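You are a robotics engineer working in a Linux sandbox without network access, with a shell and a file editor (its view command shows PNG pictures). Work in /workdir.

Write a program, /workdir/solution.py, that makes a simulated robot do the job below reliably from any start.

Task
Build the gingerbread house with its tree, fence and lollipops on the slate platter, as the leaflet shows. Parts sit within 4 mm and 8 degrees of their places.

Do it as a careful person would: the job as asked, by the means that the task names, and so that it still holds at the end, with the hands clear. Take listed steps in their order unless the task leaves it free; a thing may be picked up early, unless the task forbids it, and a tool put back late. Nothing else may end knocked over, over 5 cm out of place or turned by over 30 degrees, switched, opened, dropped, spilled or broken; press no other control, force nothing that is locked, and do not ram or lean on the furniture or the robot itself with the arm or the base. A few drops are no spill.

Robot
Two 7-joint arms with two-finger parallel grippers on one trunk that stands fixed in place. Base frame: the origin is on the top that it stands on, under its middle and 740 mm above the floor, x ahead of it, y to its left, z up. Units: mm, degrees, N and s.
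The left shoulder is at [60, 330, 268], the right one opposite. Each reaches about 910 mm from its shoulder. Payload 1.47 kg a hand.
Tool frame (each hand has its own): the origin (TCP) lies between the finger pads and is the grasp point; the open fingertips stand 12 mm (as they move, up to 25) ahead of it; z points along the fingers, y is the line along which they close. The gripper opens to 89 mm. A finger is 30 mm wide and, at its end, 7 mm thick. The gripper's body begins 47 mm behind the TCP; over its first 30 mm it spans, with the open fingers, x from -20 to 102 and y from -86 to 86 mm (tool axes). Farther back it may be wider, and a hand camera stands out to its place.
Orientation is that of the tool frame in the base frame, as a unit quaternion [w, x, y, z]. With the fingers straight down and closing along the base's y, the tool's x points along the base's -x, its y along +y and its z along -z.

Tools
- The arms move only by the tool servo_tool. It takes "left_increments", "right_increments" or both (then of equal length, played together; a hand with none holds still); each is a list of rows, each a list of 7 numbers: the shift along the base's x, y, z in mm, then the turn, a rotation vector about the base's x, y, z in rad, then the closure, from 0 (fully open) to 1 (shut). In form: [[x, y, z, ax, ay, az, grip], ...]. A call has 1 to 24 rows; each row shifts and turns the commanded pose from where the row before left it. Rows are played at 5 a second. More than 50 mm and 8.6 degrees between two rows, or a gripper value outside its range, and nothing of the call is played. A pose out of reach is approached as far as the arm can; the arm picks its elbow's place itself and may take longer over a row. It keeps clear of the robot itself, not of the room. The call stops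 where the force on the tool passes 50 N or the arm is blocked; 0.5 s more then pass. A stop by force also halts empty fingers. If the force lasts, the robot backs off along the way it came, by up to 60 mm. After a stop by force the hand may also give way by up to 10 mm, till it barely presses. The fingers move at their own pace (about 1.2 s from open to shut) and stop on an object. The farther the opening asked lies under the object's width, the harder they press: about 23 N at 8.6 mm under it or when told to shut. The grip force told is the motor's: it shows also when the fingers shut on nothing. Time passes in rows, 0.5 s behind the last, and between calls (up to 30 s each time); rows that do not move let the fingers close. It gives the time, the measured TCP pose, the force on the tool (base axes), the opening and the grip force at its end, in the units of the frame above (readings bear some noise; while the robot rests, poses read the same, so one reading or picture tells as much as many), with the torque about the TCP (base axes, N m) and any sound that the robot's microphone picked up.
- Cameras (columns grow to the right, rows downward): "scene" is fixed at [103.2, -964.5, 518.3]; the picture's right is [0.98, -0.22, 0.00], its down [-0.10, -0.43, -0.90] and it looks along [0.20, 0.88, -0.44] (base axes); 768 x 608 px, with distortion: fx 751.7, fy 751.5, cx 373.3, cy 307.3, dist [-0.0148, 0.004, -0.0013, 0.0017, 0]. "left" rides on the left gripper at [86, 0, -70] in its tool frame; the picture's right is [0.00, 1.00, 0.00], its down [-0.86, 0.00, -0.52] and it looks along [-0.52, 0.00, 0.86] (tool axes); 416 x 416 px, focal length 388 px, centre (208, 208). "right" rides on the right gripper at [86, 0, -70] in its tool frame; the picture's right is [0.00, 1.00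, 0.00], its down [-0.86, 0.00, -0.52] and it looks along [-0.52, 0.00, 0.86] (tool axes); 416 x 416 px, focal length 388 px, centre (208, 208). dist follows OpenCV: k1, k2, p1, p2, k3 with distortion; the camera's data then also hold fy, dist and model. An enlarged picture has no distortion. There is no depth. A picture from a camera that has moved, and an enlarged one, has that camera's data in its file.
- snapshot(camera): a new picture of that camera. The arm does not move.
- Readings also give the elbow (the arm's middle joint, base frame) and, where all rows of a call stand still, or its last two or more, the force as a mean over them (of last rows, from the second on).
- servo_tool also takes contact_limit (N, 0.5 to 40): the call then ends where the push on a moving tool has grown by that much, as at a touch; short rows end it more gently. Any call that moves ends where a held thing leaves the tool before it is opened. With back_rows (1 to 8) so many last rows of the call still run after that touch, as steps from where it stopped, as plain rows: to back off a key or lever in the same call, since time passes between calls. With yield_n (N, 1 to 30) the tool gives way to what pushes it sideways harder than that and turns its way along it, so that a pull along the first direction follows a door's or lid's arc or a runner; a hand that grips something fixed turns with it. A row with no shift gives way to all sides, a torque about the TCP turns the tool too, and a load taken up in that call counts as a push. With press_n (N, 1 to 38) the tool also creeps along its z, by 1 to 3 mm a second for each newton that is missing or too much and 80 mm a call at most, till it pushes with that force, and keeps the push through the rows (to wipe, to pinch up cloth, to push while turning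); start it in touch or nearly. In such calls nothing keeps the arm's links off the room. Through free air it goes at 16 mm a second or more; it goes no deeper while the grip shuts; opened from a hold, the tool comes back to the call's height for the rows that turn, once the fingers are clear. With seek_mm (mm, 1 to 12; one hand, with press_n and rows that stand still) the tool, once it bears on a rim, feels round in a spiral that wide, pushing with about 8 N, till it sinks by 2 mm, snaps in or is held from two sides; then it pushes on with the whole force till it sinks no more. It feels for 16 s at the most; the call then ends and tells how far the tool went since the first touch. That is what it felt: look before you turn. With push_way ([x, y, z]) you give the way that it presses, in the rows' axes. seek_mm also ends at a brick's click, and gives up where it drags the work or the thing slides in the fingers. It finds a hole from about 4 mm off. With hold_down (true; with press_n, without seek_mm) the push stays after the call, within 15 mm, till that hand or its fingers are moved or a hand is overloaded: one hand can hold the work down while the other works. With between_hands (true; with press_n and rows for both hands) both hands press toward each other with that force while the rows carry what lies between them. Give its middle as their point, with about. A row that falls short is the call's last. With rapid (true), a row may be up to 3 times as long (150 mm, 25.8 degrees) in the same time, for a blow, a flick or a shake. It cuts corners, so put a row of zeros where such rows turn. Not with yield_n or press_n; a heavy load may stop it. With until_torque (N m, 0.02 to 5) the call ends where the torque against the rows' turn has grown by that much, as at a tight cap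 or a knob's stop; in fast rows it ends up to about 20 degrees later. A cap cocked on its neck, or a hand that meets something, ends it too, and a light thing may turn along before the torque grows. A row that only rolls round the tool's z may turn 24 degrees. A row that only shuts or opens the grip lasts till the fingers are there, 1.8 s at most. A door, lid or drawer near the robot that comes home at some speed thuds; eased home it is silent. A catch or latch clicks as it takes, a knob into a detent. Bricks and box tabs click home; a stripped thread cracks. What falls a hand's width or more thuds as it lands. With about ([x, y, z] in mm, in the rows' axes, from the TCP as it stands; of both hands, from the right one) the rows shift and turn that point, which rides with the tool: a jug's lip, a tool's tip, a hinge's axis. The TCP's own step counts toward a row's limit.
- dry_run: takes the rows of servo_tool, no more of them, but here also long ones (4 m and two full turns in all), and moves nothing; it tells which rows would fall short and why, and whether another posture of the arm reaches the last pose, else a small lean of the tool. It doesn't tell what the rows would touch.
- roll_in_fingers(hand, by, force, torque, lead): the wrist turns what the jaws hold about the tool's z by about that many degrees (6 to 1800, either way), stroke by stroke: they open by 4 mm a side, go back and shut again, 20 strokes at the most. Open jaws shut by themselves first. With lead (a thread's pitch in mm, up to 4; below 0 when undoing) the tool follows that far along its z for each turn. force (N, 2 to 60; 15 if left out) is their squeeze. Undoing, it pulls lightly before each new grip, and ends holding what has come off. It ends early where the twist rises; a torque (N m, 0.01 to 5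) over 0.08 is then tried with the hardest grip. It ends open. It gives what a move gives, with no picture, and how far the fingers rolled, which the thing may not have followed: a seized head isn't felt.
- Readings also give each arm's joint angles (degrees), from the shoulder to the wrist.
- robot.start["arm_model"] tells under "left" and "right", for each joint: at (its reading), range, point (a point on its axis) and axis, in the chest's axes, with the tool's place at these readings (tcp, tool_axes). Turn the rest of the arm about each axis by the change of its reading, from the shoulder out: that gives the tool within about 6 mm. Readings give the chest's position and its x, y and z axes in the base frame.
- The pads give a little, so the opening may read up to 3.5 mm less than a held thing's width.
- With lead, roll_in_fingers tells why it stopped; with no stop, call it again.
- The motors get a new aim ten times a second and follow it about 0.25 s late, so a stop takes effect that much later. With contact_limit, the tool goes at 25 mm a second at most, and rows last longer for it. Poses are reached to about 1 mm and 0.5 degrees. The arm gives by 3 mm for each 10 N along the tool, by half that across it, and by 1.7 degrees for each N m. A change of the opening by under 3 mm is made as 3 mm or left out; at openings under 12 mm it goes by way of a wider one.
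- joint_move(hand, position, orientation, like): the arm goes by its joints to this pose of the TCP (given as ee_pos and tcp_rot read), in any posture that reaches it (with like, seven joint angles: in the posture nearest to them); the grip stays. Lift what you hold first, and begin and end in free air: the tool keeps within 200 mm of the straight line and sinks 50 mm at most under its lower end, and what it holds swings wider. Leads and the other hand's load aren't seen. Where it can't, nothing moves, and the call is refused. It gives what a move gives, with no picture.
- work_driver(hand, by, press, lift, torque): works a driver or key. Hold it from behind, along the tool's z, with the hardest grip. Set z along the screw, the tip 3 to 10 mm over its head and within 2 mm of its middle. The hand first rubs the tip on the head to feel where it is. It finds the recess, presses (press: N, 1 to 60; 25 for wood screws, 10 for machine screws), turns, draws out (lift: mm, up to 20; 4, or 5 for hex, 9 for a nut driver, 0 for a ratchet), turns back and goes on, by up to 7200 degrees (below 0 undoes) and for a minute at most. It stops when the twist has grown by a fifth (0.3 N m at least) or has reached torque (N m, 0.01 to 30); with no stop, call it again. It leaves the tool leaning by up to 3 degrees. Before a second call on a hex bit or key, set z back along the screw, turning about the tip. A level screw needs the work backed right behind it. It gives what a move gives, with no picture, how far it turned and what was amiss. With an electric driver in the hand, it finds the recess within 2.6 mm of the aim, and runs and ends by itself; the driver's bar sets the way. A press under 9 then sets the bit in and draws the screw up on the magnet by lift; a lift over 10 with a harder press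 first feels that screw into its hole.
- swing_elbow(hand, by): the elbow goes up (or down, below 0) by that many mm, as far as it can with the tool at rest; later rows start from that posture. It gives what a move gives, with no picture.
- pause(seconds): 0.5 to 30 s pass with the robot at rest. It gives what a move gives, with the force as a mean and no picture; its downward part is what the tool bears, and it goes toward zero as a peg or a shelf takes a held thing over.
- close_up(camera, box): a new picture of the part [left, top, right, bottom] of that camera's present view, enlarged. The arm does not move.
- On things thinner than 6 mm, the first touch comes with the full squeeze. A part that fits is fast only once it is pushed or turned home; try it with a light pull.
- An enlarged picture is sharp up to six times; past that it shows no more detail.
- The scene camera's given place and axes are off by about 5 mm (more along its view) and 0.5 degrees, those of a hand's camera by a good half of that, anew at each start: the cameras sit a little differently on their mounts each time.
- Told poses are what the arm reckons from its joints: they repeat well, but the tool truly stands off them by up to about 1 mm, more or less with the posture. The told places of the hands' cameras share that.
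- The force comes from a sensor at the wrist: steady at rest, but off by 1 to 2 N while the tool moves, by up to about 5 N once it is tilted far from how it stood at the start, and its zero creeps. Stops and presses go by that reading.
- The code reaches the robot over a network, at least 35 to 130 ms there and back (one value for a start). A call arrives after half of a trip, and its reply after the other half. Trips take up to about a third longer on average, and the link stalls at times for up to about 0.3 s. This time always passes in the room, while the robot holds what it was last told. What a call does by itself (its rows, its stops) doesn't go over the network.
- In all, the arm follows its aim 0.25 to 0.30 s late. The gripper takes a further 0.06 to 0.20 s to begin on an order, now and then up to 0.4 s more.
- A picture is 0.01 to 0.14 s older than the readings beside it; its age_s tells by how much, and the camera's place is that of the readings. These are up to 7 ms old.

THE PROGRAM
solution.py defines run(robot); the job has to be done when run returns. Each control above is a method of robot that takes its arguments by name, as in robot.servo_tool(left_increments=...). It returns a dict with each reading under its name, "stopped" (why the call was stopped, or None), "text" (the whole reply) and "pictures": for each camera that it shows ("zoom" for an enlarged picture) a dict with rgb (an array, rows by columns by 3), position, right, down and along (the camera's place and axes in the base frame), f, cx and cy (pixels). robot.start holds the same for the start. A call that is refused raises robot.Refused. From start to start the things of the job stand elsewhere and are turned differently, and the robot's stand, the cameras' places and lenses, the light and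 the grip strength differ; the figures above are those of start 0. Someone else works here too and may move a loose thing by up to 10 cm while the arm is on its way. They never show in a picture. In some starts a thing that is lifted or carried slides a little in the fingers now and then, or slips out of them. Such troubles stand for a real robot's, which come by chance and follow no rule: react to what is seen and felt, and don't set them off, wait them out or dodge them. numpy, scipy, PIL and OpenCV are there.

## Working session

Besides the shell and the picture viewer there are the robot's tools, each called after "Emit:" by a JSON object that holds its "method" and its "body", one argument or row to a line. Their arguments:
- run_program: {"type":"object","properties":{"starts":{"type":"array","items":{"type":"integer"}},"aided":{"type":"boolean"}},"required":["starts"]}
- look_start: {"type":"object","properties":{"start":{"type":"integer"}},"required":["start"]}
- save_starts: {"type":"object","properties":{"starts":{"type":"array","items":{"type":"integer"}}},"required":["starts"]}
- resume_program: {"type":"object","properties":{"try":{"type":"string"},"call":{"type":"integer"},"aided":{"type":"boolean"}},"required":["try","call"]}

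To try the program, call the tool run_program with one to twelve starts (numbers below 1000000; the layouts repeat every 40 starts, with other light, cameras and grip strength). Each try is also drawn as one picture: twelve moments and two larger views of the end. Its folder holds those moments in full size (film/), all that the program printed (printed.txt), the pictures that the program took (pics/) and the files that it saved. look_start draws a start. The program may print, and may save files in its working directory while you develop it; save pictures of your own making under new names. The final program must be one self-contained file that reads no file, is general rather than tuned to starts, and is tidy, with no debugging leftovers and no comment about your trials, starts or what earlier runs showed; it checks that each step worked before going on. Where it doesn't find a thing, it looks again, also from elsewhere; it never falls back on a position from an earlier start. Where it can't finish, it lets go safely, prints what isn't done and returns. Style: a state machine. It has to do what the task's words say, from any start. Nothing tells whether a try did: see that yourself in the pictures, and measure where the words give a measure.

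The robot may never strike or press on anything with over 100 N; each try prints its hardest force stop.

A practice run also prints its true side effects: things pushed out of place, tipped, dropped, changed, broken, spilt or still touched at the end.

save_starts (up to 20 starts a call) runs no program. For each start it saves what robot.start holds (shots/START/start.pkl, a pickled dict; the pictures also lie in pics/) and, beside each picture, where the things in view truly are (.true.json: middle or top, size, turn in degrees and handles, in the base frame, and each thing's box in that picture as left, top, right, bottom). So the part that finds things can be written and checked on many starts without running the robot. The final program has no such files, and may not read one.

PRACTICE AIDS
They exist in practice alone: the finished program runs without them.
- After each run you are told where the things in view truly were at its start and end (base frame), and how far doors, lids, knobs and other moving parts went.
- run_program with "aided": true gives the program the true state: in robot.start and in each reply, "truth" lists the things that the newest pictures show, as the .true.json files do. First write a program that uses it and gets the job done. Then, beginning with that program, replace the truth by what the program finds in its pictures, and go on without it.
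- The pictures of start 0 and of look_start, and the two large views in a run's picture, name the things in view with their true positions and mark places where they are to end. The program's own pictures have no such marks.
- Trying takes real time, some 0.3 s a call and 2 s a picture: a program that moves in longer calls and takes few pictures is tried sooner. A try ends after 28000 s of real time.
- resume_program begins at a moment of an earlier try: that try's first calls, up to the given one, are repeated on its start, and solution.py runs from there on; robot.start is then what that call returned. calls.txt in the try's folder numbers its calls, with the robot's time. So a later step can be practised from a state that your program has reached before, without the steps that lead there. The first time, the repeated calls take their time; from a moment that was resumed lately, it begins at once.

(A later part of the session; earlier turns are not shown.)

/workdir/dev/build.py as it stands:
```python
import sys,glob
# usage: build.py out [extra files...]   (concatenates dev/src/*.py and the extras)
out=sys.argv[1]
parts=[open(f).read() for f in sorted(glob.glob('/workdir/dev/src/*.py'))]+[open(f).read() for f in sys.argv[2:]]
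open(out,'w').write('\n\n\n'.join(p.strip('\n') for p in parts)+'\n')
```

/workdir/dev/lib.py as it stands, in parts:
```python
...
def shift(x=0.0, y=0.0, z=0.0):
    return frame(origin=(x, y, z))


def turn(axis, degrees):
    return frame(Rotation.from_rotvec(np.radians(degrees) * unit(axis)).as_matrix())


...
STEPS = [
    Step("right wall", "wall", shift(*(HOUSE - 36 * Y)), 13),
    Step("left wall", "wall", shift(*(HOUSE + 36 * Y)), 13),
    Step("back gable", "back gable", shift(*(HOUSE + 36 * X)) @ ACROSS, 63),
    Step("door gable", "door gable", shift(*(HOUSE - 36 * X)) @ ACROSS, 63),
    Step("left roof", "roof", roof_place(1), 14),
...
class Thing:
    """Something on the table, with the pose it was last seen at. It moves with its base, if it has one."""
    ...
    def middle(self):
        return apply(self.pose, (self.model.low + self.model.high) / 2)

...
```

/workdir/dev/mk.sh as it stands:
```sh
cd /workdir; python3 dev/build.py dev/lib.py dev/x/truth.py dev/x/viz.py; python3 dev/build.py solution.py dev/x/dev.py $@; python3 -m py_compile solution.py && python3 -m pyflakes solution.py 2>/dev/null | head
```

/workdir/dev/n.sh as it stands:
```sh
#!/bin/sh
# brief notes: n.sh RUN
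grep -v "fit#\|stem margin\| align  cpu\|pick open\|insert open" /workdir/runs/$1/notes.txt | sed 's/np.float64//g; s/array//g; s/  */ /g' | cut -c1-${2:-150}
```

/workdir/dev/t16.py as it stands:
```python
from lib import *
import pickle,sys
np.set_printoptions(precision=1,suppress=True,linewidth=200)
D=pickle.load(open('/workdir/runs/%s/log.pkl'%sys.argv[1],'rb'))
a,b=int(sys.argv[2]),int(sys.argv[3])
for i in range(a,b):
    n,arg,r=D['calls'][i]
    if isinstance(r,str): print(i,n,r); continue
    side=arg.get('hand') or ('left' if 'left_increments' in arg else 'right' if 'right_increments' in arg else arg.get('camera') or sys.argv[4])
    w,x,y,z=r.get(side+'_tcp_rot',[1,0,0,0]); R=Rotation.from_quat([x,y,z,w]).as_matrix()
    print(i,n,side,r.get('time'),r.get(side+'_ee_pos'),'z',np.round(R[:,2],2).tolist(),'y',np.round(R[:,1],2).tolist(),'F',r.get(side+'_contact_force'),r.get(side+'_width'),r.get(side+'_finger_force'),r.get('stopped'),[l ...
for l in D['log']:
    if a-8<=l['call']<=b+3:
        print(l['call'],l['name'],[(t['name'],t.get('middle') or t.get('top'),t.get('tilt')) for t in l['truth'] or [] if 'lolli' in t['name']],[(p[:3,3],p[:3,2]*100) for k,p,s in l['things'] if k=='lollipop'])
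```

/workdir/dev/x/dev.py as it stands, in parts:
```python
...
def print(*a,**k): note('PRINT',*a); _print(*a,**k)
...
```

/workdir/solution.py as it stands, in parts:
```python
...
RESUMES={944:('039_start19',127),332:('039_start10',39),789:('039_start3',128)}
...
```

Emit:
{"method": "resume_program", "body": {
  "try": "039_start10",
  "call": 163
}}

```text
start 10: the program ran to its end; ended at 1186 s after 523 calls; force stops 0; side effects: none; picture: runs/042_start10/film.png
truly, at the start (base frame, mm): slate platter middle [415.0, -314.0, 12.0], turned -96.0 degrees; gingerbread side wall middle [383.0, -75.0, 36.0], turned -89.0 degrees; gingerbread side wall middle [421.0, -74.0, 36.0], turned -89.0 degrees; gingerbread door gable middle [459.0, -74.0, 52.0], turned -89.0 degrees; gingerbread back gable middle [497.0, -73.0, 52.0], turned -89.0 degrees; gingerbread roof panel middle [282.0, -70.0, 11.0], turned -177.0 degrees; gingerbread roof panel middle [76.0, -531.0, 11.0], turned -15.0 degrees; striped candy stick middle [214.0, -252.0, 12.0], turned 5.0 degrees; forked tree biscuit middle [453.0, -534.0, 37.0], turned -93.0 degrees; pointed tree biscuit middle [491.0, -536.0, 45.0], turned -93.0 degrees; fence biscuit middle [415.0, -532.0, 26.0], turned -93.0 degrees; orange lollipop middle [266.0, -199.0, 6.0], turned 139.0 degrees; orange lollipop middle [241.0, -366.0, 6.0], turned 13.0 degrees; wall biscuit holder middle [440.0, -74.0, 9.0], turned -89.0 degrees; garden biscuit holder middle [434.0, -533.0, 12.0], turned -93.0 degrees; green biscuit cutter middle [380.0, 130.0, 16.0], turned 25.0 degrees
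truly, at the end (base frame, mm): slate platter middle [415.0, -314.0, 12.0], turned -96.0 degrees; gingerbread side wall middle [434.0, -307.0, 40.0], turned -6.0 degrees; gingerbread side wall middle [442.0, -235.0, 40.0], turned 174.0 degrees; gingerbread door gable middle [403.0, -268.0, 56.0], turned -96.0 degrees; gingerbread back gable middle [473.0, -276.0, 56.0], turned -96.0 degrees; gingerbread roof panel middle [441.0, -241.0, 90.0], turned 84.0 degrees; gingerbread roof panel middle [435.0, -304.0, 90.0], turned 84.0 degrees; striped candy stick middle [438.0, -272.0, 107.0], turned 84.0 degrees; forked tree biscuit middle [442.0, -395.0, 41.0], turned -97.0 degrees; pointed tree biscuit middle [442.0, -395.0, 49.0], turned -6.0 degrees; fence biscuit middle [356.0, -383.0, 30.0], turned -96.0 degrees; orange lollipop middle [351.0, -302.0, 38.0], turned 173.0 degrees; orange lollipop middle [359.0, -224.0, 38.0], turned 31.0 degrees; teal biscuit cutter middle [390.0, 400.0, 16.0], turned 48.0 degrees; stoneware crock middle [360.0, 265.0, 22.0], turned -90.0 degrees; white biscuit cutter middle [485.0, 335.0, 16.0], turned 71.0 degrees
back gable: the part did not go home
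back gable: the part has left the fingers
right roof: the part has left the fingers
The house is built.
```

```bash
cd /workdir/dev; sed 's/np.float64//g; s/array//g; s/  */ /g' ../runs/040_start19/notes.txt | awk '$1<=135' | grep -v "stem margin" | cut -c1-150 | head -70
```

```text
 0 0 choose cpu 20
 0 0 == right lollipop right cost 7.0 width 19 RELAY
 4 959 fit#0 [0] lollipo m0.92/97 [-1.5 0. -0.1] [ 0.2 -0.1 1.9] 
 7 965 pick open 18.4 squeeze 3.2 cpu 0
 10 971 low carry n 17 fall mean 34 max 46 astray 44
 14 978 == right lollipop right cost 1.7 width 19 
 20 987 fit#1 [1] lollipo m0.87/83 [-2.7 -1. 0.1] [-0. 0. 0.9] 
 23 993 pick open 18.4 squeeze 2.3 cpu 0
 26 999 low carry n 19 fall mean 31 max 52 astray 9
 33 1009 fit#2 [2, 3] P m0.91/436 [-0. 0.1] | lollipo m0.81/77 [ 0.4 0.7 -0.6] [ 0. -0. 0.] 
 38 1014 fit#3 [4, 5] P m0.89/390 [0. 0.] | lollipo m0.75/77 [0. 0.4 0.2] [-0. -0. 0.] 
 43 1021 fit#4 [6, 7] P m0.87/312 [ 0. -0.] | lollipo m0.68/77 [ 0.1 0.1 -0.1] [ 0. -0. 0.] 
 43 1021 insert open 18.4 squeeze 2.1 misfit 2.2 1.7 cpu 1
 51 1030 fit#5 [8, 9] P m0.90/504 [0.1 0. ] | lollipo m0.92/118 [-0.5 -0.9 0.2] [ 2.5 -1.5 0. ] 
 51 1030 check misfit 2.0 2.9 TRUE tilt [] cpu 0
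 63 1053 fit#6 [10, 11, 12, 13] P m0.89/1665 [-0.5 0.4] 
 63 1053 fit#7 [10, 11, 12, 13] wall ra m0.93/212 [0.5 0.6 0. ] [-0. -0. 0.1] 
 63 1053 fit#8 [10, 11, 12, 13] garden m0.88/215 [-0.1 -0.3 -0. ] [-0. -0. -0.1] 
 63 1053 fit#9 [10, 11, 12, 13] candy s m0.13/519 [-0.5 -3.3 -1.8] [-0.3 -2.6 -0.3] misfit 3.5 2.6
 63 1053 fit#10 [10, 11, 12, 13] roof m0.90/327 [-0.5 1.5 0.2] [ 0.5 -0.2 0.1] misfit 1.3 0.7
 63 1053 fit#11 [10, 11, 12, 13] roof m0.18/215 [ 3. 6.7 -10.7] [ -17.7 -148.2 -98.7] misfit 12.5 177.0
 63 1053 fit#12 [10, 11, 12, 13] pointed m0.83/305 [ 0.9 -0. -0.8] [-0.5 0.6 0.3] misfit 1.3 1.0
 63 1053 fit#13 [10, 11, 12, 13] lollipo m0.92/232 [-0.1 0.7 0.2] [-2.1 -0.1 -0.1] misfit 2.8 3.9
 63 1053 fit#14 [10, 11, 12, 13] lollipo m0.86/234 [-0.2 0. 0.2] [-0.1 -0.5 -0. ] misfit 2.2 3.1
 63 1053 fit#15 [10, 11, 12, 13] fence m0.75/276 [-0.1 -0.5 0.4] [0.8 1. 0.3] misfit 0.4 1.8
 63 1053 fit#16 [10, 11, 12, 13] roof m0.91/170 [-0.3 -1.2 0. ] [ 0. -0. -0.] 
 63 1053 fallen#17 roof (([ 296.4, -276.9, 10.5]), ([-0., -0., 1.]), ([-0.4, -0.9, -0. ])) cpu 3
 63 1053 fallen#18 candy stick (([359.3, -73.8, 71.6]), ([-0.1, -1. , 0. ]), ([-1. , 0.1, 0. ])) cpu 4
 63 1053 inspect cpu 10
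 63 1053 PRINT right roof: the part is no longer in its place
 79 1086 fit#19 [14, 15, 16, 17] P m0.90/1681 [ 0.4 -0.8] 
 79 1086 fit#20 [14, 15, 16, 17] wall ra m0.95/196 [-0.5 0.8 -0. ] [ 0. 0. -0.] 
 79 1086 fit#21 [14, 15, 16, 17] garden m0.91/376 [ 0.5 -0.8 -0. ] [0. 0. 0.1] 
 79 1086 == right roof left cost 0.5 width 16 
 86 1100 fit#22 [18] roof m0.94/175 [ 0.9 1.3 -0.1] [-0.6 0.2 0.1] 
 89 1105 pick open 15.8 squeeze 5.3 cpu 0
 92 1113 low carry n 20 fall mean 66 max 91 astray 18
 101 1136 fit#23 [19, 20] P m0.61/251 [-0.2 0.3] | roof m0.73/231 [-1.3 -0.8 1.9] [-0.1 -2.4 -0.3] 
 106 1140 fit#24 [21, 22] P m0.63/220 [-0. -0.1] | roof m0.76/219 [-0.3 -0.3 0.6] [-0.9 -0.1 -0.5] 
 106 1140 align cpu 11
 111 1146 fit#25 [23, 24] P m0.65/215 [-0. 0.1] | roof m0.74/216 [ 0.3 -0.2 0.3] [-0.6 -6.9 -0.2] 
 116 1152 fit#26 [25, 26] P m0.81/175 [-0.2 0.1] | roof m0.75/237 [ 0.1 0.1 -0.3] [-0.2 -0.5 -0. ] 
 121 1156 fit#27 [27, 28] P m0.80/175 [-0. 0.] | roof m0.77/213 [-0. -0. 0.3] [-0.7 -0.5 -0.1] 
 121 1156 insert open 15.8 squeeze 5.5 misfit 10.5 0.5 cpu 1
 121 1156 PRINT right roof: the part did not go home
 133 1180 fit#28 [29, 30] P m0.86/807 [-0.5 0.1] 
 133 1180 fit#29 [29, 30] wall ra m0.96/116 [-0.4 -1.1 0. ] [-0. -0. 0.1] 
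 133 1180 fit#30 [29, 30] garden m0.89/169 [-0.5 0.5 0. ] [ 0. -0. -0.1] 
```

```bash
cd /workdir/dev; sh mk.sh; grep -c "^RESUMES" ../solution.py; sh n.sh 042_start10 130 | grep -v "low carry\|check misfit" | head -24
```

```text
0
 0 0 == back gable right cost 0.3 width 6 
 36 380 PRINT back gable: the part did not go home
 51 415 STOPPED servo_tool stopped in row 20 (right hand): the held thing left the tool; the commanded pose is now the measured on
 51 415 PRINT back gable: the part has left the fingers
 67 440 fallen#12 back gable (([ 378.4, -178.8, 44.2]), ([-0.1, -1. , 0. ]), ([-0., 0., 1.])) cpu 3
 67 440 choose cpu 15
 67 440 == left wall right cost 6.7 width 6 HANDOVER
 92 509 hand_over open 3.6 squeeze 26.1 cpu 0
 120 564 == back gable right cost 0.3 width 6 
 157 622 == door gable right cost 0.3 width 6 
 193 678 == left roof left cost 0.8 width 16 
 225 731 == right roof right cost 2.1 width 16 
 236 750 STOPPED servo_tool stopped in row 12 (right hand): the held thing left the tool; the commanded pose is now the measured o
 236 750 PRINT right roof: the part has left the fingers
 252 776 fallen#39 roof (([ 217.3, -492. , 10.6]), ([-0., 0., 1.]), ([1. , 0.3, 0. ])) cpu 4
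 252 776 == right roof right cost 2.0 width 16 
 284 835 == candy stick left cost 1.3 width 12 
 317 883 == forked tree right cost 1.2 width 6 
 351 927 == pointed tree right cost 0.7 width 6 
 387 983 == fence right cost 0.5 width 6 
 421 1032 == left lollipop right cost 1.8 width 19 
 472 1103 == right lollipop right cost 3.1 width 19 
 523 1186 PRINT The house is built.
```

Emit:
{"method": "run_program", "body": {
  "starts": [19,12,18,20,26,5,7,9]
}}

```text
start 19: the program ran to its end; ended at 1079 s after 615 calls; force stops 0; side effects: none; picture: runs/043_start19/film.png
truly, at the start (base frame, mm): slate platter middle [341.0, -68.0, 12.0], turned -96.0 degrees; gingerbread side wall middle [318.0, 168.0, 36.0], turned -90.0 degrees; gingerbread side wall middle [356.0, 168.0, 36.0], turned -90.0 degrees; gingerbread door gable middle [394.0, 168.0, 52.0], turned -90.0 degrees; gingerbread back gable middle [432.0, 168.0, 52.0], turned -90.0 degrees; gingerbread roof panel middle [111.0, 178.0, 11.0], turned 45.0 degrees; gingerbread roof panel middle [177.0, -301.0, 11.0], turned 154.0 degrees; striped candy stick middle [167.0, -41.0, 12.0], turned -34.0 degrees; forked tree biscuit middle [445.0, -302.0, 37.0], turned -105.0 degrees; pointed tree biscuit middle [482.0, -311.0, 45.0], turned -105.0 degrees; fence biscuit middle [409.0, -292.0, 26.0], turned -105.0 degrees; orange lollipop middle [380.0, -319.0, 15.0], turned 169.0 degrees; orange lollipop middle [177.0, -176.0, 6.0], turned 32.0 degrees; gingerbread leaflet middle [575.0, 56.0, 133.0], turned -94.0 degrees; garden biscuit holder middle [427.0, -297.0, 12.0], turned -105.0 degrees; wall biscuit holder middle [375.0, 168.0, 9.0], turned -90.0 degrees
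truly, at the end (base frame, mm): slate platter middle [341.0, -68.0, 12.0], turned -96.0 degrees; gingerbread side wall middle [360.0, -62.0, 40.0], turned 173.0 degrees; gingerbread side wall middle [368.0, 10.0, 40.0], turned 173.0 degrees; gingerbread door gable middle [329.0, -21.0, 56.0], turned -96.0 degrees; gingerbread back gable middle [400.0, -29.0, 56.0], turned -96.0 degrees; gingerbread roof panel middle [366.0, 6.0, 90.0], turned -97.0 degrees; gingerbread roof panel middle [361.0, -57.0, 90.0], turned -97.0 degrees; striped candy stick middle [363.0, -25.0, 107.0], turned 83.0 degrees; forked tree biscuit middle [367.0, -149.0, 41.0], turned -97.0 degrees; pointed tree biscuit middle [366.0, -150.0, 49.0], turned 175.0 degrees; fence biscuit middle [281.0, -136.0, 30.0], turned 84.0 degrees; orange lollipop middle [277.0, -54.0, 38.0], turned 131.0 degrees; orange lollipop middle [288.0, 24.0, 38.0], turned 31.0 degrees; green biscuit cutter middle [330.0, 380.0, 16.0], turned 25.0 degrees; wooden lid middle [445.0, 440.0, 18.0], turned -90.0 degrees; orange biscuit cutter middle [245.0, 320.0, 16.0], turned -21.0 degrees
fence: the fingers did not get to the part
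left lollipop: the right arm fell short: None
The house is built.

start 12: the program ran to its end; ended at 835 s after 499 calls; force stops 0; side effects: none; picture: runs/043_start12/film.png
truly, at the start (base frame, mm): slate platter middle [370.0, -310.0, 12.0], turned -90.0 degrees; gingerbread side wall middle [335.0, -52.0, 36.0], turned -92.0 degrees; gingerbread side wall middle [373.0, -53.0, 36.0], turned -92.0 degrees; gingerbread door gable middle [411.0, -54.0, 52.0], turned -92.0 degrees; gingerbread back gable middle [449.0, -55.0, 52.0], turned -92.0 degrees; gingerbread roof panel middle [145.0, -466.0, 11.0], turned -156.0 degrees; striped candy stick middle [246.0, -303.0, 12.0], turned 2.0 degrees; forked tree biscuit middle [398.0, -575.0, 37.0], turned -102.0 degrees; pointed tree biscuit middle [435.0, -583.0, 45.0], turned -102.0 degrees; fence biscuit middle [361.0, -568.0, 26.0], turned -102.0 degrees; orange lollipop middle [248.0, -432.0, 6.0], turned -48.0 degrees; orange lollipop middle [166.0, -317.0, 6.0], turned 38.0 degrees; wall biscuit holder middle [392.0, -54.0, 9.0], turned -92.0 degrees; green biscuit cutter middle [380.0, 130.0, 16.0], turned 25.0 degrees; orange biscuit cutter middle [295.0, 70.0, 16.0], turned -21.0 degrees; wooden lid middle [495.0, 190.0, 18.0], turned -90.0 degrees
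truly, at the end (base frame, mm): slate platter middle [370.0, -310.0, 12.0], turned -90.0 degrees; gingerbread side wall middle [388.0, -301.0, 40.0], turned 0.0 degrees; gingerbread side wall middle [387.0, -229.0, 40.0], turned 180.0 degrees; gingerbread door gable middle [352.0, -265.0, 56.0], turned -90.0 degrees; gingerbread back gable middle [423.0, -265.0, 56.0], turned -90.0 degrees; gingerbread roof panel middle [388.0, -233.0, 90.0], turned -90.0 degrees; gingerbread roof panel middle [388.0, -297.0, 90.0], turned -90.0 degrees; striped candy stick middle [389.0, -265.0, 107.0], turned 90.0 degrees; forked tree biscuit middle [405.0, -387.0, 41.0], turned -89.0 degrees; pointed tree biscuit middle [405.0, -387.0, 49.0], turned -2.0 degrees; fence biscuit middle [318.0, -385.0, 30.0], turned -90.0 degrees; orange lollipop middle [305.0, -226.0, 38.0], turned 20.0 degrees; orange lollipop middle [308.0, -305.0, 38.0], turned 178.0 degrees; pink biscuit cutter middle [260.0, 375.0, 16.0], turned -67.0 degrees; yellow biscuit cutter middle [295.0, 460.0, 16.0], turned 2.0 degrees; stoneware crock middle [360.0, 265.0, 22.0], turned -90.0 degrees
The house is built.

start 18: the program ran to its end; ended at 918 s after 523 calls; force stops 0; side effects: none; picture: runs/043_start18/film.png
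truly, at the start (base frame, mm): slate platter middle [379.0, -294.0, 12.0], turned -93.0 degrees; gingerbread side wall middle [332.0, -42.0, 36.0], turned -92.0 degrees; gingerbread side wall middle [370.0, -43.0, 36.0], turned -92.0 degrees; gingerbread door gable middle [408.0, -45.0, 52.0], turned -92.0 degrees; gingerbread back gable middle [446.0, -46.0, 52.0], turned -92.0 degrees; gingerbread roof panel middle [192.0, -100.0, 11.0], turned -29.0 degrees; gingerbread roof panel middle [175.0, -507.0, 11.0], turned -85.0 degrees; striped candy stick middle [218.0, -400.0, 12.0], turned -18.0 degrees; forked tree biscuit middle [399.0, -533.0, 37.0], turned -87.0 degrees; pointed tree biscuit middle [437.0, -531.0, 45.0], turned -87.0 degrees; fence biscuit middle [361.0, -535.0, 26.0], turned -87.0 degrees; orange lollipop middle [348.0, -449.0, 6.0], turned -23.0 degrees; orange lollipop middle [264.0, -649.0, 6.0], turned -108.0 degrees; wall biscuit holder middle [389.0, -44.0, 9.0], turned -92.0 degrees; green biscuit cutter middle [380.0, 130.0, 16.0], turned 25.0 degrees; orange biscuit cutter middle [295.0, 70.0, 16.0], turned -21.0 degrees
truly, at the end (base frame, mm): slate platter middle [379.0, -294.0, 12.0], turned -93.0 degrees; gingerbread side wall middle [397.0, -286.0, 40.0], turned -3.0 degrees; gingerbread side wall middle [401.0, -215.0, 40.0], turned 177.0 degrees; gingerbread door gable middle [363.0, -248.0, 56.0], turned -93.0 degrees; gingerbread back gable middle [436.0, -252.0, 56.0], turned -93.0 degrees; gingerbread roof panel middle [402.0, -218.0, 90.0], turned -93.0 degrees; gingerbread roof panel middle [397.0, -282.0, 90.0], turned 87.0 degrees; striped candy stick middle [399.0, -250.0, 107.0], turned 87.0 degrees; forked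 tree biscuit middle [411.0, -374.0, 41.0], turned -93.0 degrees; pointed tree biscuit middle [410.0, -373.0, 49.0], turned -3.0 degrees; fence biscuit middle [324.0, -366.0, 30.0], turned -93.0 degrees; orange lollipop middle [314.0, -286.0, 38.0], turned -109.0 degrees; orange lollipop middle [319.0, -208.0, 38.0], turned 39.0 degrees; teal biscuit cutter middle [390.0, 400.0, 16.0], turned 48.0 degrees; pink biscuit cutter middle [260.0, 375.0, 16.0], turned -67.0 degrees; yellow biscuit cutter middle [295.0, 460.0, 16.0], turned 2.0 degrees
right lollipop: the fingers did not get to the part
The house is built.

start 20: the program ran to its end; ended at 1084 s after 588 calls; force stops 0; side effects: none; picture: runs/043_start20/film.png
truly, at the start (base frame, mm): slate platter middle [370.0, -110.0, 12.0], turned -90.0 degrees; gingerbread side wall middle [338.0, 117.0, 36.0], turned -95.0 degrees; gingerbread side wall middle [376.0, 114.0, 36.0], turned -95.0 degrees; gingerbread door gable middle [414.0, 111.0, 52.0], turned -95.0 degrees; gingerbread back gable middle [452.0, 107.0, 52.0], turned -95.0 degrees; gingerbread roof panel middle [188.0, 176.0, 11.0], turned 136.0 degrees; gingerbread roof panel middle [254.0, -333.0, 11.0], turned 44.0 degrees; striped candy stick middle [219.0, -191.0, 12.0], turned 31.0 degrees; forked tree biscuit middle [427.0, -318.0, 37.0], turned -92.0 degrees; pointed tree biscuit middle [465.0, -320.0, 45.0], turned -92.0 degrees; fence biscuit middle [389.0, -317.0, 26.0], turned -92.0 degrees; orange lollipop middle [94.0, -24.0, 6.0], turned 123.0 degrees; orange lollipop middle [486.0, -110.0, 6.0], turned 100.0 degrees; wall biscuit holder middle [395.0, 112.0, 9.0], turned -95.0 degrees; gingerbread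 leaflet middle [650.0, -117.0, 133.0], turned -90.0 degrees; garden biscuit holder middle [408.0, -318.0, 12.0], turned -92.0 degrees
truly, at the end (base frame, mm): slate platter middle [370.0, -110.0, 12.0], turned -90.0 degrees; gingerbread side wall middle [388.0, -101.0, 40.0], turned -180.0 degrees; gingerbread side wall middle [388.0, -29.0, 40.0], turned -180.0 degrees; gingerbread door gable middle [352.0, -65.0, 56.0], turned -90.0 degrees; gingerbread back gable middle [424.0, -65.0, 56.0], turned -90.0 degrees; gingerbread roof panel middle [387.0, -34.0, 90.0], turned 90.0 degrees; gingerbread roof panel middle [389.0, -97.0, 90.0], turned 90.0 degrees; striped candy stick middle [388.0, -65.0, 107.0], turned 90.0 degrees; forked tree biscuit middle [405.0, -188.0, 41.0], turned -90.0 degrees; pointed tree biscuit middle [405.0, -188.0, 49.0], turned 0.0 degrees; fence biscuit middle [318.0, -185.0, 30.0], turned -90.0 degrees; orange lollipop middle [308.0, -24.0, 38.0], turned 24.0 degrees; orange lollipop middle [305.0, -106.0, 38.0], turned 95.0 degrees; green biscuit cutter middle [380.0, 330.0, 16.0], turned 25.0 degrees; stoneware crock middle [360.0, 465.0, 22.0], turned -90.0 degrees; purple biscuit cutter middle [260.0, 350.0, 16.0], turned -90.0 degrees
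right lollipop: the part has left the fingers
The house is built.

start 26: the program ran to its end; ended at 841 s after 508 calls; force stops 0; side effects: none; picture: runs/043_start26/film.png
truly, at the start (base frame, mm): slate platter middle [313.0, -60.0, 12.0], turned -89.0 degrees; gingerbread side wall middle [283.0, 179.0, 36.0], turned -93.0 degrees; gingerbread side wall middle [321.0, 177.0, 36.0], turned -93.0 degrees; gingerbread door gable middle [359.0, 175.0, 52.0], turned -93.0 degrees; gingerbread back gable middle [396.0, 172.0, 52.0], turned -93.0 degrees; gingerbread roof panel middle [150.0, 160.0, 11.0], turned -84.0 degrees; gingerbread roof panel middle [230.0, -279.0, 11.0], turned -174.0 degrees; striped candy stick middle [154.0, -107.0, 12.0], turned -6.0 degrees; forked tree biscuit middle [382.0, -283.0, 37.0], turned -87.0 degrees; pointed tree biscuit middle [420.0, -281.0, 45.0], turned -87.0 degrees; fence biscuit middle [344.0, -286.0, 26.0], turned -87.0 degrees; orange lollipop middle [75.0, -4.0, 6.0], turned 136.0 degrees; orange lollipop middle [432.0, 5.0, 6.0], turned 39.0 degrees; gingerbread leaflet middle [587.0, -96.0, 133.0], turned -89.0 degrees; garden biscuit holder middle [363.0, -284.0, 12.0], turned -87.0 degrees; wall biscuit holder middle [340.0, 176.0, 9.0], turned -93.0 degrees
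truly, at the end (base frame, mm): slate platter middle [314.0, -60.0, 12.0], turned -89.0 degrees; gingerbread side wall middle [331.0, -52.0, 40.0], turned -179.0 degrees; gingerbread side wall middle [330.0, 20.0, 40.0], turned -180.0 degrees; gingerbread door gable middle [296.0, -16.0, 56.0], turned -89.0 degrees; gingerbread back gable middle [366.0, -15.0, 56.0], turned -89.0 degrees; gingerbread roof panel middle [330.0, 16.0, 90.0], turned -89.0 degrees; gingerbread roof panel middle [330.0, -47.0, 90.0], turned -89.0 degrees; striped candy stick middle [331.0, -15.0, 107.0], turned -89.0 degrees; forked tree biscuit middle [349.0, -138.0, 41.0], turned -91.0 degrees; pointed tree biscuit middle [350.0, -137.0, 49.0], turned -180.0 degrees; fence biscuit middle [262.0, -136.0, 30.0], turned -89.0 degrees; orange lollipop middle [248.0, 23.0, 38.0], turned 24.0 degrees; orange lollipop middle [249.0, -58.0, 38.0], turned 61.0 degrees; green biscuit cutter middle [330.0, 380.0, 16.0], turned 25.0 degrees; wooden lid middle [445.0, 440.0, 18.0], turned -90.0 degrees; orange biscuit cutter middle [245.0, 320.0, 16.0], turned -21.0 degrees
The house is built.

start 5: the program ran to its end; ended at 916 s after 554 calls; force stops 0; side effects: none; picture: runs/043_start5/film.png
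truly, at the start (base frame, mm): slate platter middle [372.0, -116.0, 12.0], turned -95.0 degrees; gingerbread side wall middle [340.0, 118.0, 36.0], turned -100.0 degrees; gingerbread side wall middle [378.0, 112.0, 36.0], turned -100.0 degrees; gingerbread door gable middle [415.0, 106.0, 52.0], turned -100.0 degrees; gingerbread back gable middle [453.0, 99.0, 52.0], turned -100.0 degrees; gingerbread roof panel middle [195.0, 25.0, 11.0], turned 50.0 degrees; gingerbread roof panel middle [167.0, -225.0, 11.0], turned 174.0 degrees; striped candy stick middle [237.0, -102.0, 12.0], turned 3.0 degrees; forked tree biscuit middle [424.0, -332.0, 37.0], turned -90.0 degrees; pointed tree biscuit middle [462.0, -332.0, 45.0], turned -90.0 degrees; fence biscuit middle [386.0, -332.0, 26.0], turned -90.0 degrees; orange lollipop middle [310.0, -436.0, 6.0], turned 107.0 degrees; orange lollipop middle [223.0, -392.0, 6.0], turned 47.0 degrees; wall biscuit holder middle [397.0, 109.0, 9.0], turned -100.0 degrees; garden biscuit holder middle [405.0, -332.0, 12.0], turned -90.0 degrees; stick rest middle [237.0, -102.0, 6.0], turned -87.0 degrees
truly, at the end (base frame, mm): slate platter middle [372.0, -116.0, 12.0], turned -95.0 degrees; gingerbread side wall middle [391.0, -108.0, 40.0], turned 175.0 degrees; gingerbread side wall middle [397.0, -37.0, 40.0], turned 175.0 degrees; gingerbread door gable middle [358.0, -70.0, 56.0], turned -95.0 degrees; gingerbread back gable middle [430.0, -76.0, 56.0], turned -95.0 degrees; gingerbread roof panel middle [397.0, -41.0, 90.0], turned -95.0 degrees; gingerbread roof panel middle [391.0, -104.0, 90.0], turned -95.0 degrees; striped candy stick middle [394.0, -73.0, 107.0], turned 85.0 degrees; forked tree biscuit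 middle [401.0, -196.0, 41.0], turned -95.0 degrees; pointed tree biscuit middle [401.0, -196.0, 49.0], turned 175.0 degrees; fence biscuit middle [314.0, -186.0, 30.0], turned -96.0 degrees; orange lollipop middle [308.0, -107.0, 38.0], turned 75.0 degrees; orange lollipop middle [317.0, -25.0, 38.0], turned 31.0 degrees; green biscuit cutter middle [380.0, 330.0, 16.0], turned 25.0 degrees; stoneware crock middle [360.0, 465.0, 22.0], turned -90.0 degrees; purple biscuit cutter middle [260.0, 350.0, 16.0], turned -90.0 degrees
door gable: the part has left the fingers
The house is built.

start 7: the program ran to its end; ended at 940 s after 558 calls; force stops 0; side effects: none; picture: runs/043_start7/film.png
truly, at the start (base frame, mm): slate platter middle [393.0, -111.0, 12.0], turned -94.0 degrees; gingerbread side wall middle [323.0, 106.0, 36.0], turned -70.0 degrees; gingerbread side wall middle [358.0, 119.0, 36.0], turned -70.0 degrees; gingerbread door gable middle [394.0, 132.0, 52.0], turned -70.0 degrees; gingerbread back gable middle [430.0, 145.0, 52.0], turned -70.0 degrees; gingerbread roof panel middle [223.0, 20.0, 11.0], turned -2.0 degrees; gingerbread roof panel middle [209.0, -303.0, 11.0], turned -172.0 degrees; striped candy stick middle [199.0, -121.0, 12.0], turned -21.0 degrees; forked tree biscuit middle [406.0, -326.0, 37.0], turned -87.0 degrees; pointed tree biscuit middle [444.0, -324.0, 45.0], turned -87.0 degrees; fence biscuit middle [368.0, -328.0, 26.0], turned -87.0 degrees; orange lollipop middle [327.0, -422.0, 6.0], turned 108.0 degrees; orange lollipop middle [204.0, -428.0, 6.0], turned 173.0 degrees; gingerbread leaflet middle [619.0, -144.0, 133.0], turned -87.0 degrees; garden biscuit holder middle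 [387.0, -327.0, 12.0], turned -87.0 degrees; stick rest middle [199.0, -121.0, 6.0], turned -111.0 degrees
truly, at the end (base frame, mm): slate platter middle [393.0, -111.0, 12.0], turned -94.0 degrees; gingerbread side wall middle [412.0, -103.0, 40.0], turned 176.0 degrees; gingerbread side wall middle [417.0, -32.0, 40.0], turned 176.0 degrees; gingerbread door gable middle [379.0, -65.0, 56.0], turned -94.0 degrees; gingerbread back gable middle [450.0, -70.0, 56.0], turned -94.0 degrees; gingerbread roof panel middle [416.0, -36.0, 90.0], turned -94.0 degrees; gingerbread roof panel middle [413.0, -100.0, 90.0], turned -94.0 degrees; striped candy stick middle [414.0, -68.0, 107.0], turned -94.0 degrees; forked tree biscuit middle [422.0, -191.0, 41.0], turned -95.0 degrees; pointed tree biscuit middle [423.0, -191.0, 49.0], turned -5.0 degrees; fence biscuit middle [336.0, -182.0, 30.0], turned -94.0 degrees; orange lollipop middle [334.0, -22.0, 38.0], turned 36.0 degrees; orange lollipop middle [329.0, -103.0, 38.0], turned 148.0 degrees; green biscuit cutter middle [380.0, 330.0, 16.0], turned 25.0 degrees; stoneware crock middle [360.0, 465.0, 22.0], turned -90.0 degrees; orange biscuit cutter middle [295.0, 270.0, 16.0], turned -21.0 degrees
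door gable: the part has left the fingers
right lollipop: the part has left the fingers
The house is built.

start 9: the program ran to its end; ended at 812 s after 488 calls; force stops 0; side effects: none; picture: runs/043_start9/film.png
truly, at the start (base frame, mm): slate platter middle [311.0, -57.0, 12.0], turned -90.0 degrees; gingerbread side wall middle [343.0, 154.0, 36.0], turned -93.0 degrees; gingerbread side wall middle [381.0, 152.0, 36.0], turned -93.0 degrees; gingerbread door gable middle [419.0, 150.0, 52.0], turned -93.0 degrees; gingerbread back gable middle [457.0, 148.0, 52.0], turned -93.0 degrees; gingerbread roof panel middle [220.0, 152.0, 11.0], turned 122.0 degrees; gingerbread roof panel middle [101.0, -197.0, 11.0], turned 178.0 degrees; striped candy stick middle [136.0, -45.0, 12.0], turned 37.0 degrees; forked tree biscuit middle [340.0, -301.0, 37.0], turned -100.0 degrees; pointed tree biscuit middle [378.0, -307.0, 45.0], turned -100.0 degrees; fence biscuit middle [303.0, -295.0, 26.0], turned -100.0 degrees; orange lollipop middle [465.0, -88.0, 6.0], turned -49.0 degrees; orange lollipop middle [100.0, -85.0, 6.0], turned 119.0 degrees; gingerbread leaflet middle [594.0, -41.0, 133.0], turned -88.0 degrees; wall biscuit holder middle [400.0, 151.0, 9.0], turned -93.0 degrees; garden biscuit holder middle [321.0, -298.0, 12.0], turned -100.0 degrees
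truly, at the end (base frame, mm): slate platter middle [311.0, -57.0, 12.0], turned -90.0 degrees; gingerbread side wall middle [329.0, -49.0, 40.0], turned 180.0 degrees; gingerbread side wall middle [329.0, 23.0, 40.0], turned 180.0 degrees; gingerbread door gable middle [293.0, -12.0, 56.0], turned -90.0 degrees; gingerbread back gable middle [364.0, -12.0, 56.0], turned -90.0 degrees; gingerbread roof panel middle [328.0, 19.0, 90.0], turned 90.0 degrees; gingerbread roof panel middle [328.0, -44.0, 90.0], turned -90.0 degrees; striped candy stick middle [329.0, -12.0, 107.0], turned -90.0 degrees; forked tree biscuit middle [346.0, -135.0, 41.0], turned -91.0 degrees; pointed tree biscuit middle [346.0, -136.0, 49.0], turned 180.0 degrees; fence biscuit middle [259.0, -132.0, 30.0], turned -90.0 degrees; orange lollipop middle [248.0, -54.0, 38.0], turned 101.0 degrees; orange lollipop middle [246.0, 29.0, 38.0], turned 121.0 degrees; green biscuit cutter middle [330.0, 380.0, 16.0], turned 25.0 degrees; wooden lid middle [445.0, 440.0, 18.0], turned -90.0 degrees; orange biscuit cutter middle [245.0, 320.0, 16.0], turned -21.0 degrees
The house is built.
```

```bash
cd /workdir/runs; ls 043_start19; head -c 600 043_start19/printed.txt; cd ../dev; sh n.sh 043_start19 150 | grep -B3 -A3 "PRINT [fl]"; sh n.sh 043_start18 150 | grep -B3 -A3 "PRINT r"
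```

```text
calls.txt
film
film.png
log.pkl
notes.txt
pics
printed.txt
solution.py
fence: the fingers did not get to the part
left lollipop: the right arm fell short: None
The house is built.
 341 596 low carry n 30 fall mean 48 max 93 astray 11
 364 628 check misfit 0.8 1.0 cpu 0
 364 628 == fence right cost 0.7 width 6 
 371 645 PRINT fence: the fingers did not get to the part
 387 673 == fence right cost 0.6 width 6 
 400 700 low carry n 25 fall mean 41 max 48 astray 81
 422 725 check misfit 0.5 0.7 cpu 1
 422 725 == left lollipop right cost 3.3 width 19 
 435 753 low carry n 22 fall mean 32 max 53 astray 20
 463 812 check misfit 6.5 10.1 TRUE tilt [] cpu 0
 465 814 PRINT left lollipop: the right arm fell short: None
 482 848 == left lollipop right cost 1.6 width 19 
 494 873 low carry n 6 fall mean 44 max 52 astray 2
 528 914 check misfit 6.5 9.9 TRUE tilt [] cpu 0
 431 708 check misfit 2.8 3.9 TRUE tilt [] cpu 0
 431 708 choose cpu 26
 431 708 == right lollipop right cost 3.8 width 19 RELAY
 439 748 PRINT right lollipop: the fingers did not get to the part
 454 777 choose cpu 30
 454 777 == right lollipop right cost 3.7 width 19 RELAY
 466 832 low carry n 30 fall mean 43 max 69 astray 46
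```

```bash
cd /workdir/dev; cat > meas.py <<'E'
# meas.py: reads 'truly, at the end' lines on stdin; the offsets of the parts' middles from their places
from lib import *
import re
for line in sys.stdin:
    it=[(n.strip(),np.array(eval(p)),float(t)) for n,p,t in re.findall(r'([a-z ]+) middle (\[[^\]]*\]), turned (-?[\d.]+)',line)]
    if not it: continue
    _,c,a=next(i for i in it if 'platter' in i[0])
    def rel(a): return shift(c[0],c[1])@turn(Z,a+90)
    def table(a):
        out=[]
        for s in STEPS:
            g=Thing(s.kind,rel(a)@s.pose); key={'wall':'side wall','roof':'roof'}.get(s.kind,s.kind)
            cands=[(np.linalg.norm((p-g.middle)[:2]),p[2]-g.middle[2],t) for n,p,t in it if key in n and 'holder' not in n]
            d,dz,t=min(cands) if cands else (99,0,0)
            out.append((s.name,d,dz,abs((t-a+45)%90-45)))
        return out
    o=table(a)
    print(' '.join('%s %.1f'%(''.join(w[0] for w in n.split()),d) for n,d,dz,t in o),'| worst xy %.1f, z %.1f, turn %.0f'%(max(x[1] for x in o),max(abs(x[2]) for x in o if 'roof' not in x[0]),max(x[3] for x in o if 'lolli' not in x[0])))
E
python3 meas.py <<'E'
slate platter middle [341.0, -68.0, 12.0], turned -96.0 degrees; gingerbread side wall middle [360.0, -62.0, 40.0], turned 173.0 degrees; gingerbread side wall middle [368.0, 10.0, 40.0], turned 173.0 degrees; gingerbread door gable middle [329.0, -21.0, 56.0], turned -96.0 degrees; gingerbread back gable middle [400.0, -29.0, 56.0], turned -96.0 degrees; gingerbread roof panel middle [366.0, 6.0, 90.0], turned -97.0 degrees; gingerbread roof panel middle [361.0, -57.0, 90.0], turned -97.0 degrees; striped candy stick middle [363.0, -25.0, 107.0], turned 83.0 degrees; forked tree biscuit middle [367.0, -149.0, 41.0], turned -97.0 degrees; pointed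 tree biscuit middle [366.0, -150.0, 49.0], turned 175.0 degrees; fence biscuit middle [281.0, -136.0, 30.0], turned 84.0 degrees; orange lollipop middle [277.0, -54.0, 38.0], turned 131.0 degrees; orange lollipop middle [288.0, 24.0, 38.0], turned 31.0 degrees
slate platter middle [370.0, -110.0, 12.0], turned -90.0 degrees; gingerbread side wall middle [388.0, -101.0, 40.0], turned -180.0 degrees; gingerbread side wall middle [388.0, -29.0, 40.0], turned -180.0 degrees; gingerbread door gable middle [352.0, -65.0, 56.0], turned -90.0 degrees; gingerbread back gable middle [424.0, -65.0, 56.0], turned -90.0 degrees; gingerbread roof panel middle [387.0, -34.0, 90.0], turned 90.0 degrees; gingerbread roof panel middle [389.0, -97.0, 90.0], turned 90.0 degrees; striped candy stick middle [388.0, -65.0, 107.0], turned 90.0 degrees; forked tree biscuit middle [405.0, -188.0, 41.0], turned -90.0 degrees; pointed tree biscuit middle [405.0, -188.0, 49.0], turned 0.0 degrees; fence biscuit middle [318.0, -185.0, 30.0], turned -90.0 degrees; orange lollipop middle [308.0, -24.0, 38.0], turned 24.0 degrees; orange lollipop middle [305.0, -106.0, 38.0], turned 95.0 degrees
slate platter middle [311.0, -57.0, 12.0], turned -90.0 degrees; gingerbread side wall middle [329.0, -49.0, 40.0], turned 180.0 degrees; gingerbread side wall middle [329.0, 23.0, 40.0], turned 180.0 degrees; gingerbread door gable middle [293.0, -12.0, 56.0], turned -90.0 degrees; gingerbread back gable middle [364.0, -12.0, 56.0], turned -90.0 degrees; gingerbread roof panel middle [328.0, 19.0, 90.0], turned 90.0 degrees; gingerbread roof panel middle [328.0, -44.0, 90.0], turned -90.0 degrees; striped candy stick middle [329.0, -12.0, 107.0], turned -90.0 degrees; forked tree biscuit middle [346.0, -135.0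, 41.0], turned -91.0 degrees; pointed tree biscuit middle [346.0, -136.0, 49.0], turned 180.0 degrees; fence biscuit middle [259.0, -132.0, 30.0], turned -90.0 degrees; orange lollipop middle [248.0, -54.0, 38.0], turned 101.0 degrees; orange lollipop middle [246.0, 29.0, 38.0], turned 121.0 degrees
E
grep -h "check *misfit\|inspect\|misfit [0-9. ]*$" ../runs/043_start*/notes.txt | grep "lollipo m\|TRUE" | sed 's/.*misfit//; s/TRUE.*/C/' | tr '\n' ';'; echo; python3 t16.py 043_start19 366 372 right | cut -c1-230 | grep -v "^[0-9]* [ais][lnep][ispa]"; python3 t16.py 043_start19 463 466 right | cut -c1-230| grep -v "^[0-9]* [aisc][lneph][ispae]"; python3 t16.py 043_start18 435 440 right | cut -c1-230| grep -v "^[0-9]* [aisc][lneph][ispae]"
```

```text
rw 1.1 lw 0.9 bg 0.6 dg 1.3 lr 0.9 rr 0.9 cs 0.6 ft 0.9 pt 1.7 f 1.4 ll 1.9 rl 2.5 | worst xy 2.5, z 0.5, turn 1
rw 0.0 lw 0.0 bg 0.0 dg 0.0 lr 1.1 rr 1.2 cs 0.0 ft 0.4 pt 0.4 f 0.2 ll 2.2 rl 1.4 | worst xy 2.2, z 0.5, turn 0
rw 1.0 lw 1.0 bg 1.0 dg 0.0 lr 1.1 rr 1.2 cs 0.0 ft 0.4 pt 0.6 f 0.2 ll 1.4 rl 2.2 | worst xy 2.2, z 0.5, turn 1
 2.9 4.3 C; 2.9 4.4 C; 2.5 3.4; 2.6 3.9; 2.8 3.9 C; 2.0 3.1 C; 3.0 4.3; 2.3 3.5; 6.5 10.1 C; 6.5 9.9 C; 1.3 1.9 C; 2.7 3.6 C; 2.4 3.0; 2.2 3.3; 2.8 4.0 C; 6.1 9.0 C; 2.8 4.1 C; 2.8 4.1; 3.3 4.9; 2.6 3.8 C; 3.2 4.9 C; 1.9 2.7; 3.4 5.2; 2.3 3.0 C; 2.9 4.4 C; 2.7 3.8; 2.9 4.5; 2.5 3.8 C; 3.5 4.7 C; 3.3 4.5 C; 3.2 4.3; 2.8 4.2; 2.5 3.6 C; 3.2 4.8 C; 3.3 4.8; 2.1 3.0;
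366 joint_move right 638.9 [409.1, -292.9, 114.8] z [0.0, -0.0, -1.0] y [-0.97, 0.25, -0.0] F [0.5, 0.2, 0.4] 18.0 0.0 None []
367 pause right 640.3 [409.2, -292.8, 115.0] z [0.0, -0.0, -1.0] y [-0.97, 0.25, -0.0] F [0.2, 0.0, 0.2] 18.0 0.0 None []
369 servo_tool right 641.3 [408.8, -293.9, 100.6] z [-0.0, 0.01, -1.0] y [-0.97, 0.26, 0.01] F [-0.1, -0.2, 0.4] 18.0 0.0 None []
370 servo_tool right 645.0 [410.2, -292.2, 48.6] z [0.0, 0.0, -1.0] y [-0.97, 0.25, 0.0] F [0.7, 0.0, 1.4] 18.0 0.2 stopped in row 14 (right hand): the force on the tool changed by as much as was asked; the commanded pose now lies
371 servo_tool right 646.3 [409.2, -291.8, 49.4] z [0.0, 0.0, -1.0] y [-0.97, 0.25, 0.0] F [1.0, -0.2, 2.6] 25.6 0.1 None []
362 check pointed tree [] [(array([ 184.9, -189.9,    9.5]), array([ 50.2, -84.8,  17. ])), (array([ 387.1, -304.2,   10.4]), array([33.7, 93.6, 10.2]))]
364 check pointed tree [] [(array([ 184.9, -189.9,    9.5]), array([ 50.2, -84.8,  17. ])), (array([ 387.1, -304.2,   10.4]), array([33.7, 93.6, 10.2]))]
463 servo_tool right 813.7 [269.1, 57.1, 92.4] z [0.22, -0.51, -0.83] y [0.92, 0.4, 0.0] F [0.2, -1.2, 0.4] 28.8 0.1 None []
464 servo_tool right 814.5 [269.0, 57.1, 92.4] z [0.22, -0.51, -0.83] y [0.92, 0.4, 0.0] F [0.0, -1.1, 0.4] 28.8 0.1 None []
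465 joint_move left 815.4 [304.9, -74.9, 164.0] z [-0.09, 0.47, -0.88] y [-0.98, -0.18, 0.0] F [0.8, 0.3, -0.1] 19.4 0.1 None []
435 pause right 743.2 [322.0, -473.2, 96.9] z [0.13, 0.23, -0.97] y [-0.87, 0.5, 0.0] F [0.5, -0.6, 0.1] 28.8 0.1 None []
437 servo_tool right 744.1 [323.2, -471.0, 82.5] z [0.13, 0.23, -0.97] y [-0.87, 0.5, 0.0] F [0.3, -0.1, 0.0] 28.8 0.0 None []
438 servo_tool right 747.5 [330.1, -460.1, 36.0] z [0.13, 0.23, -0.97] y [-0.87, 0.5, -0.0] F [0.0, -0.3, 1.2] 28.8 0.1 stopped in row 14 (right hand): the force on the tool changed by as much as was asked; the commanded pose now 
439 servo_tool right 748.5 [330.1, -460.1, 35.9] z [0.13, 0.23, -0.97] y [-0.87, 0.49, 0.0] F [0.4, -0.7, -0.1] 36.8 0.1 None []
```

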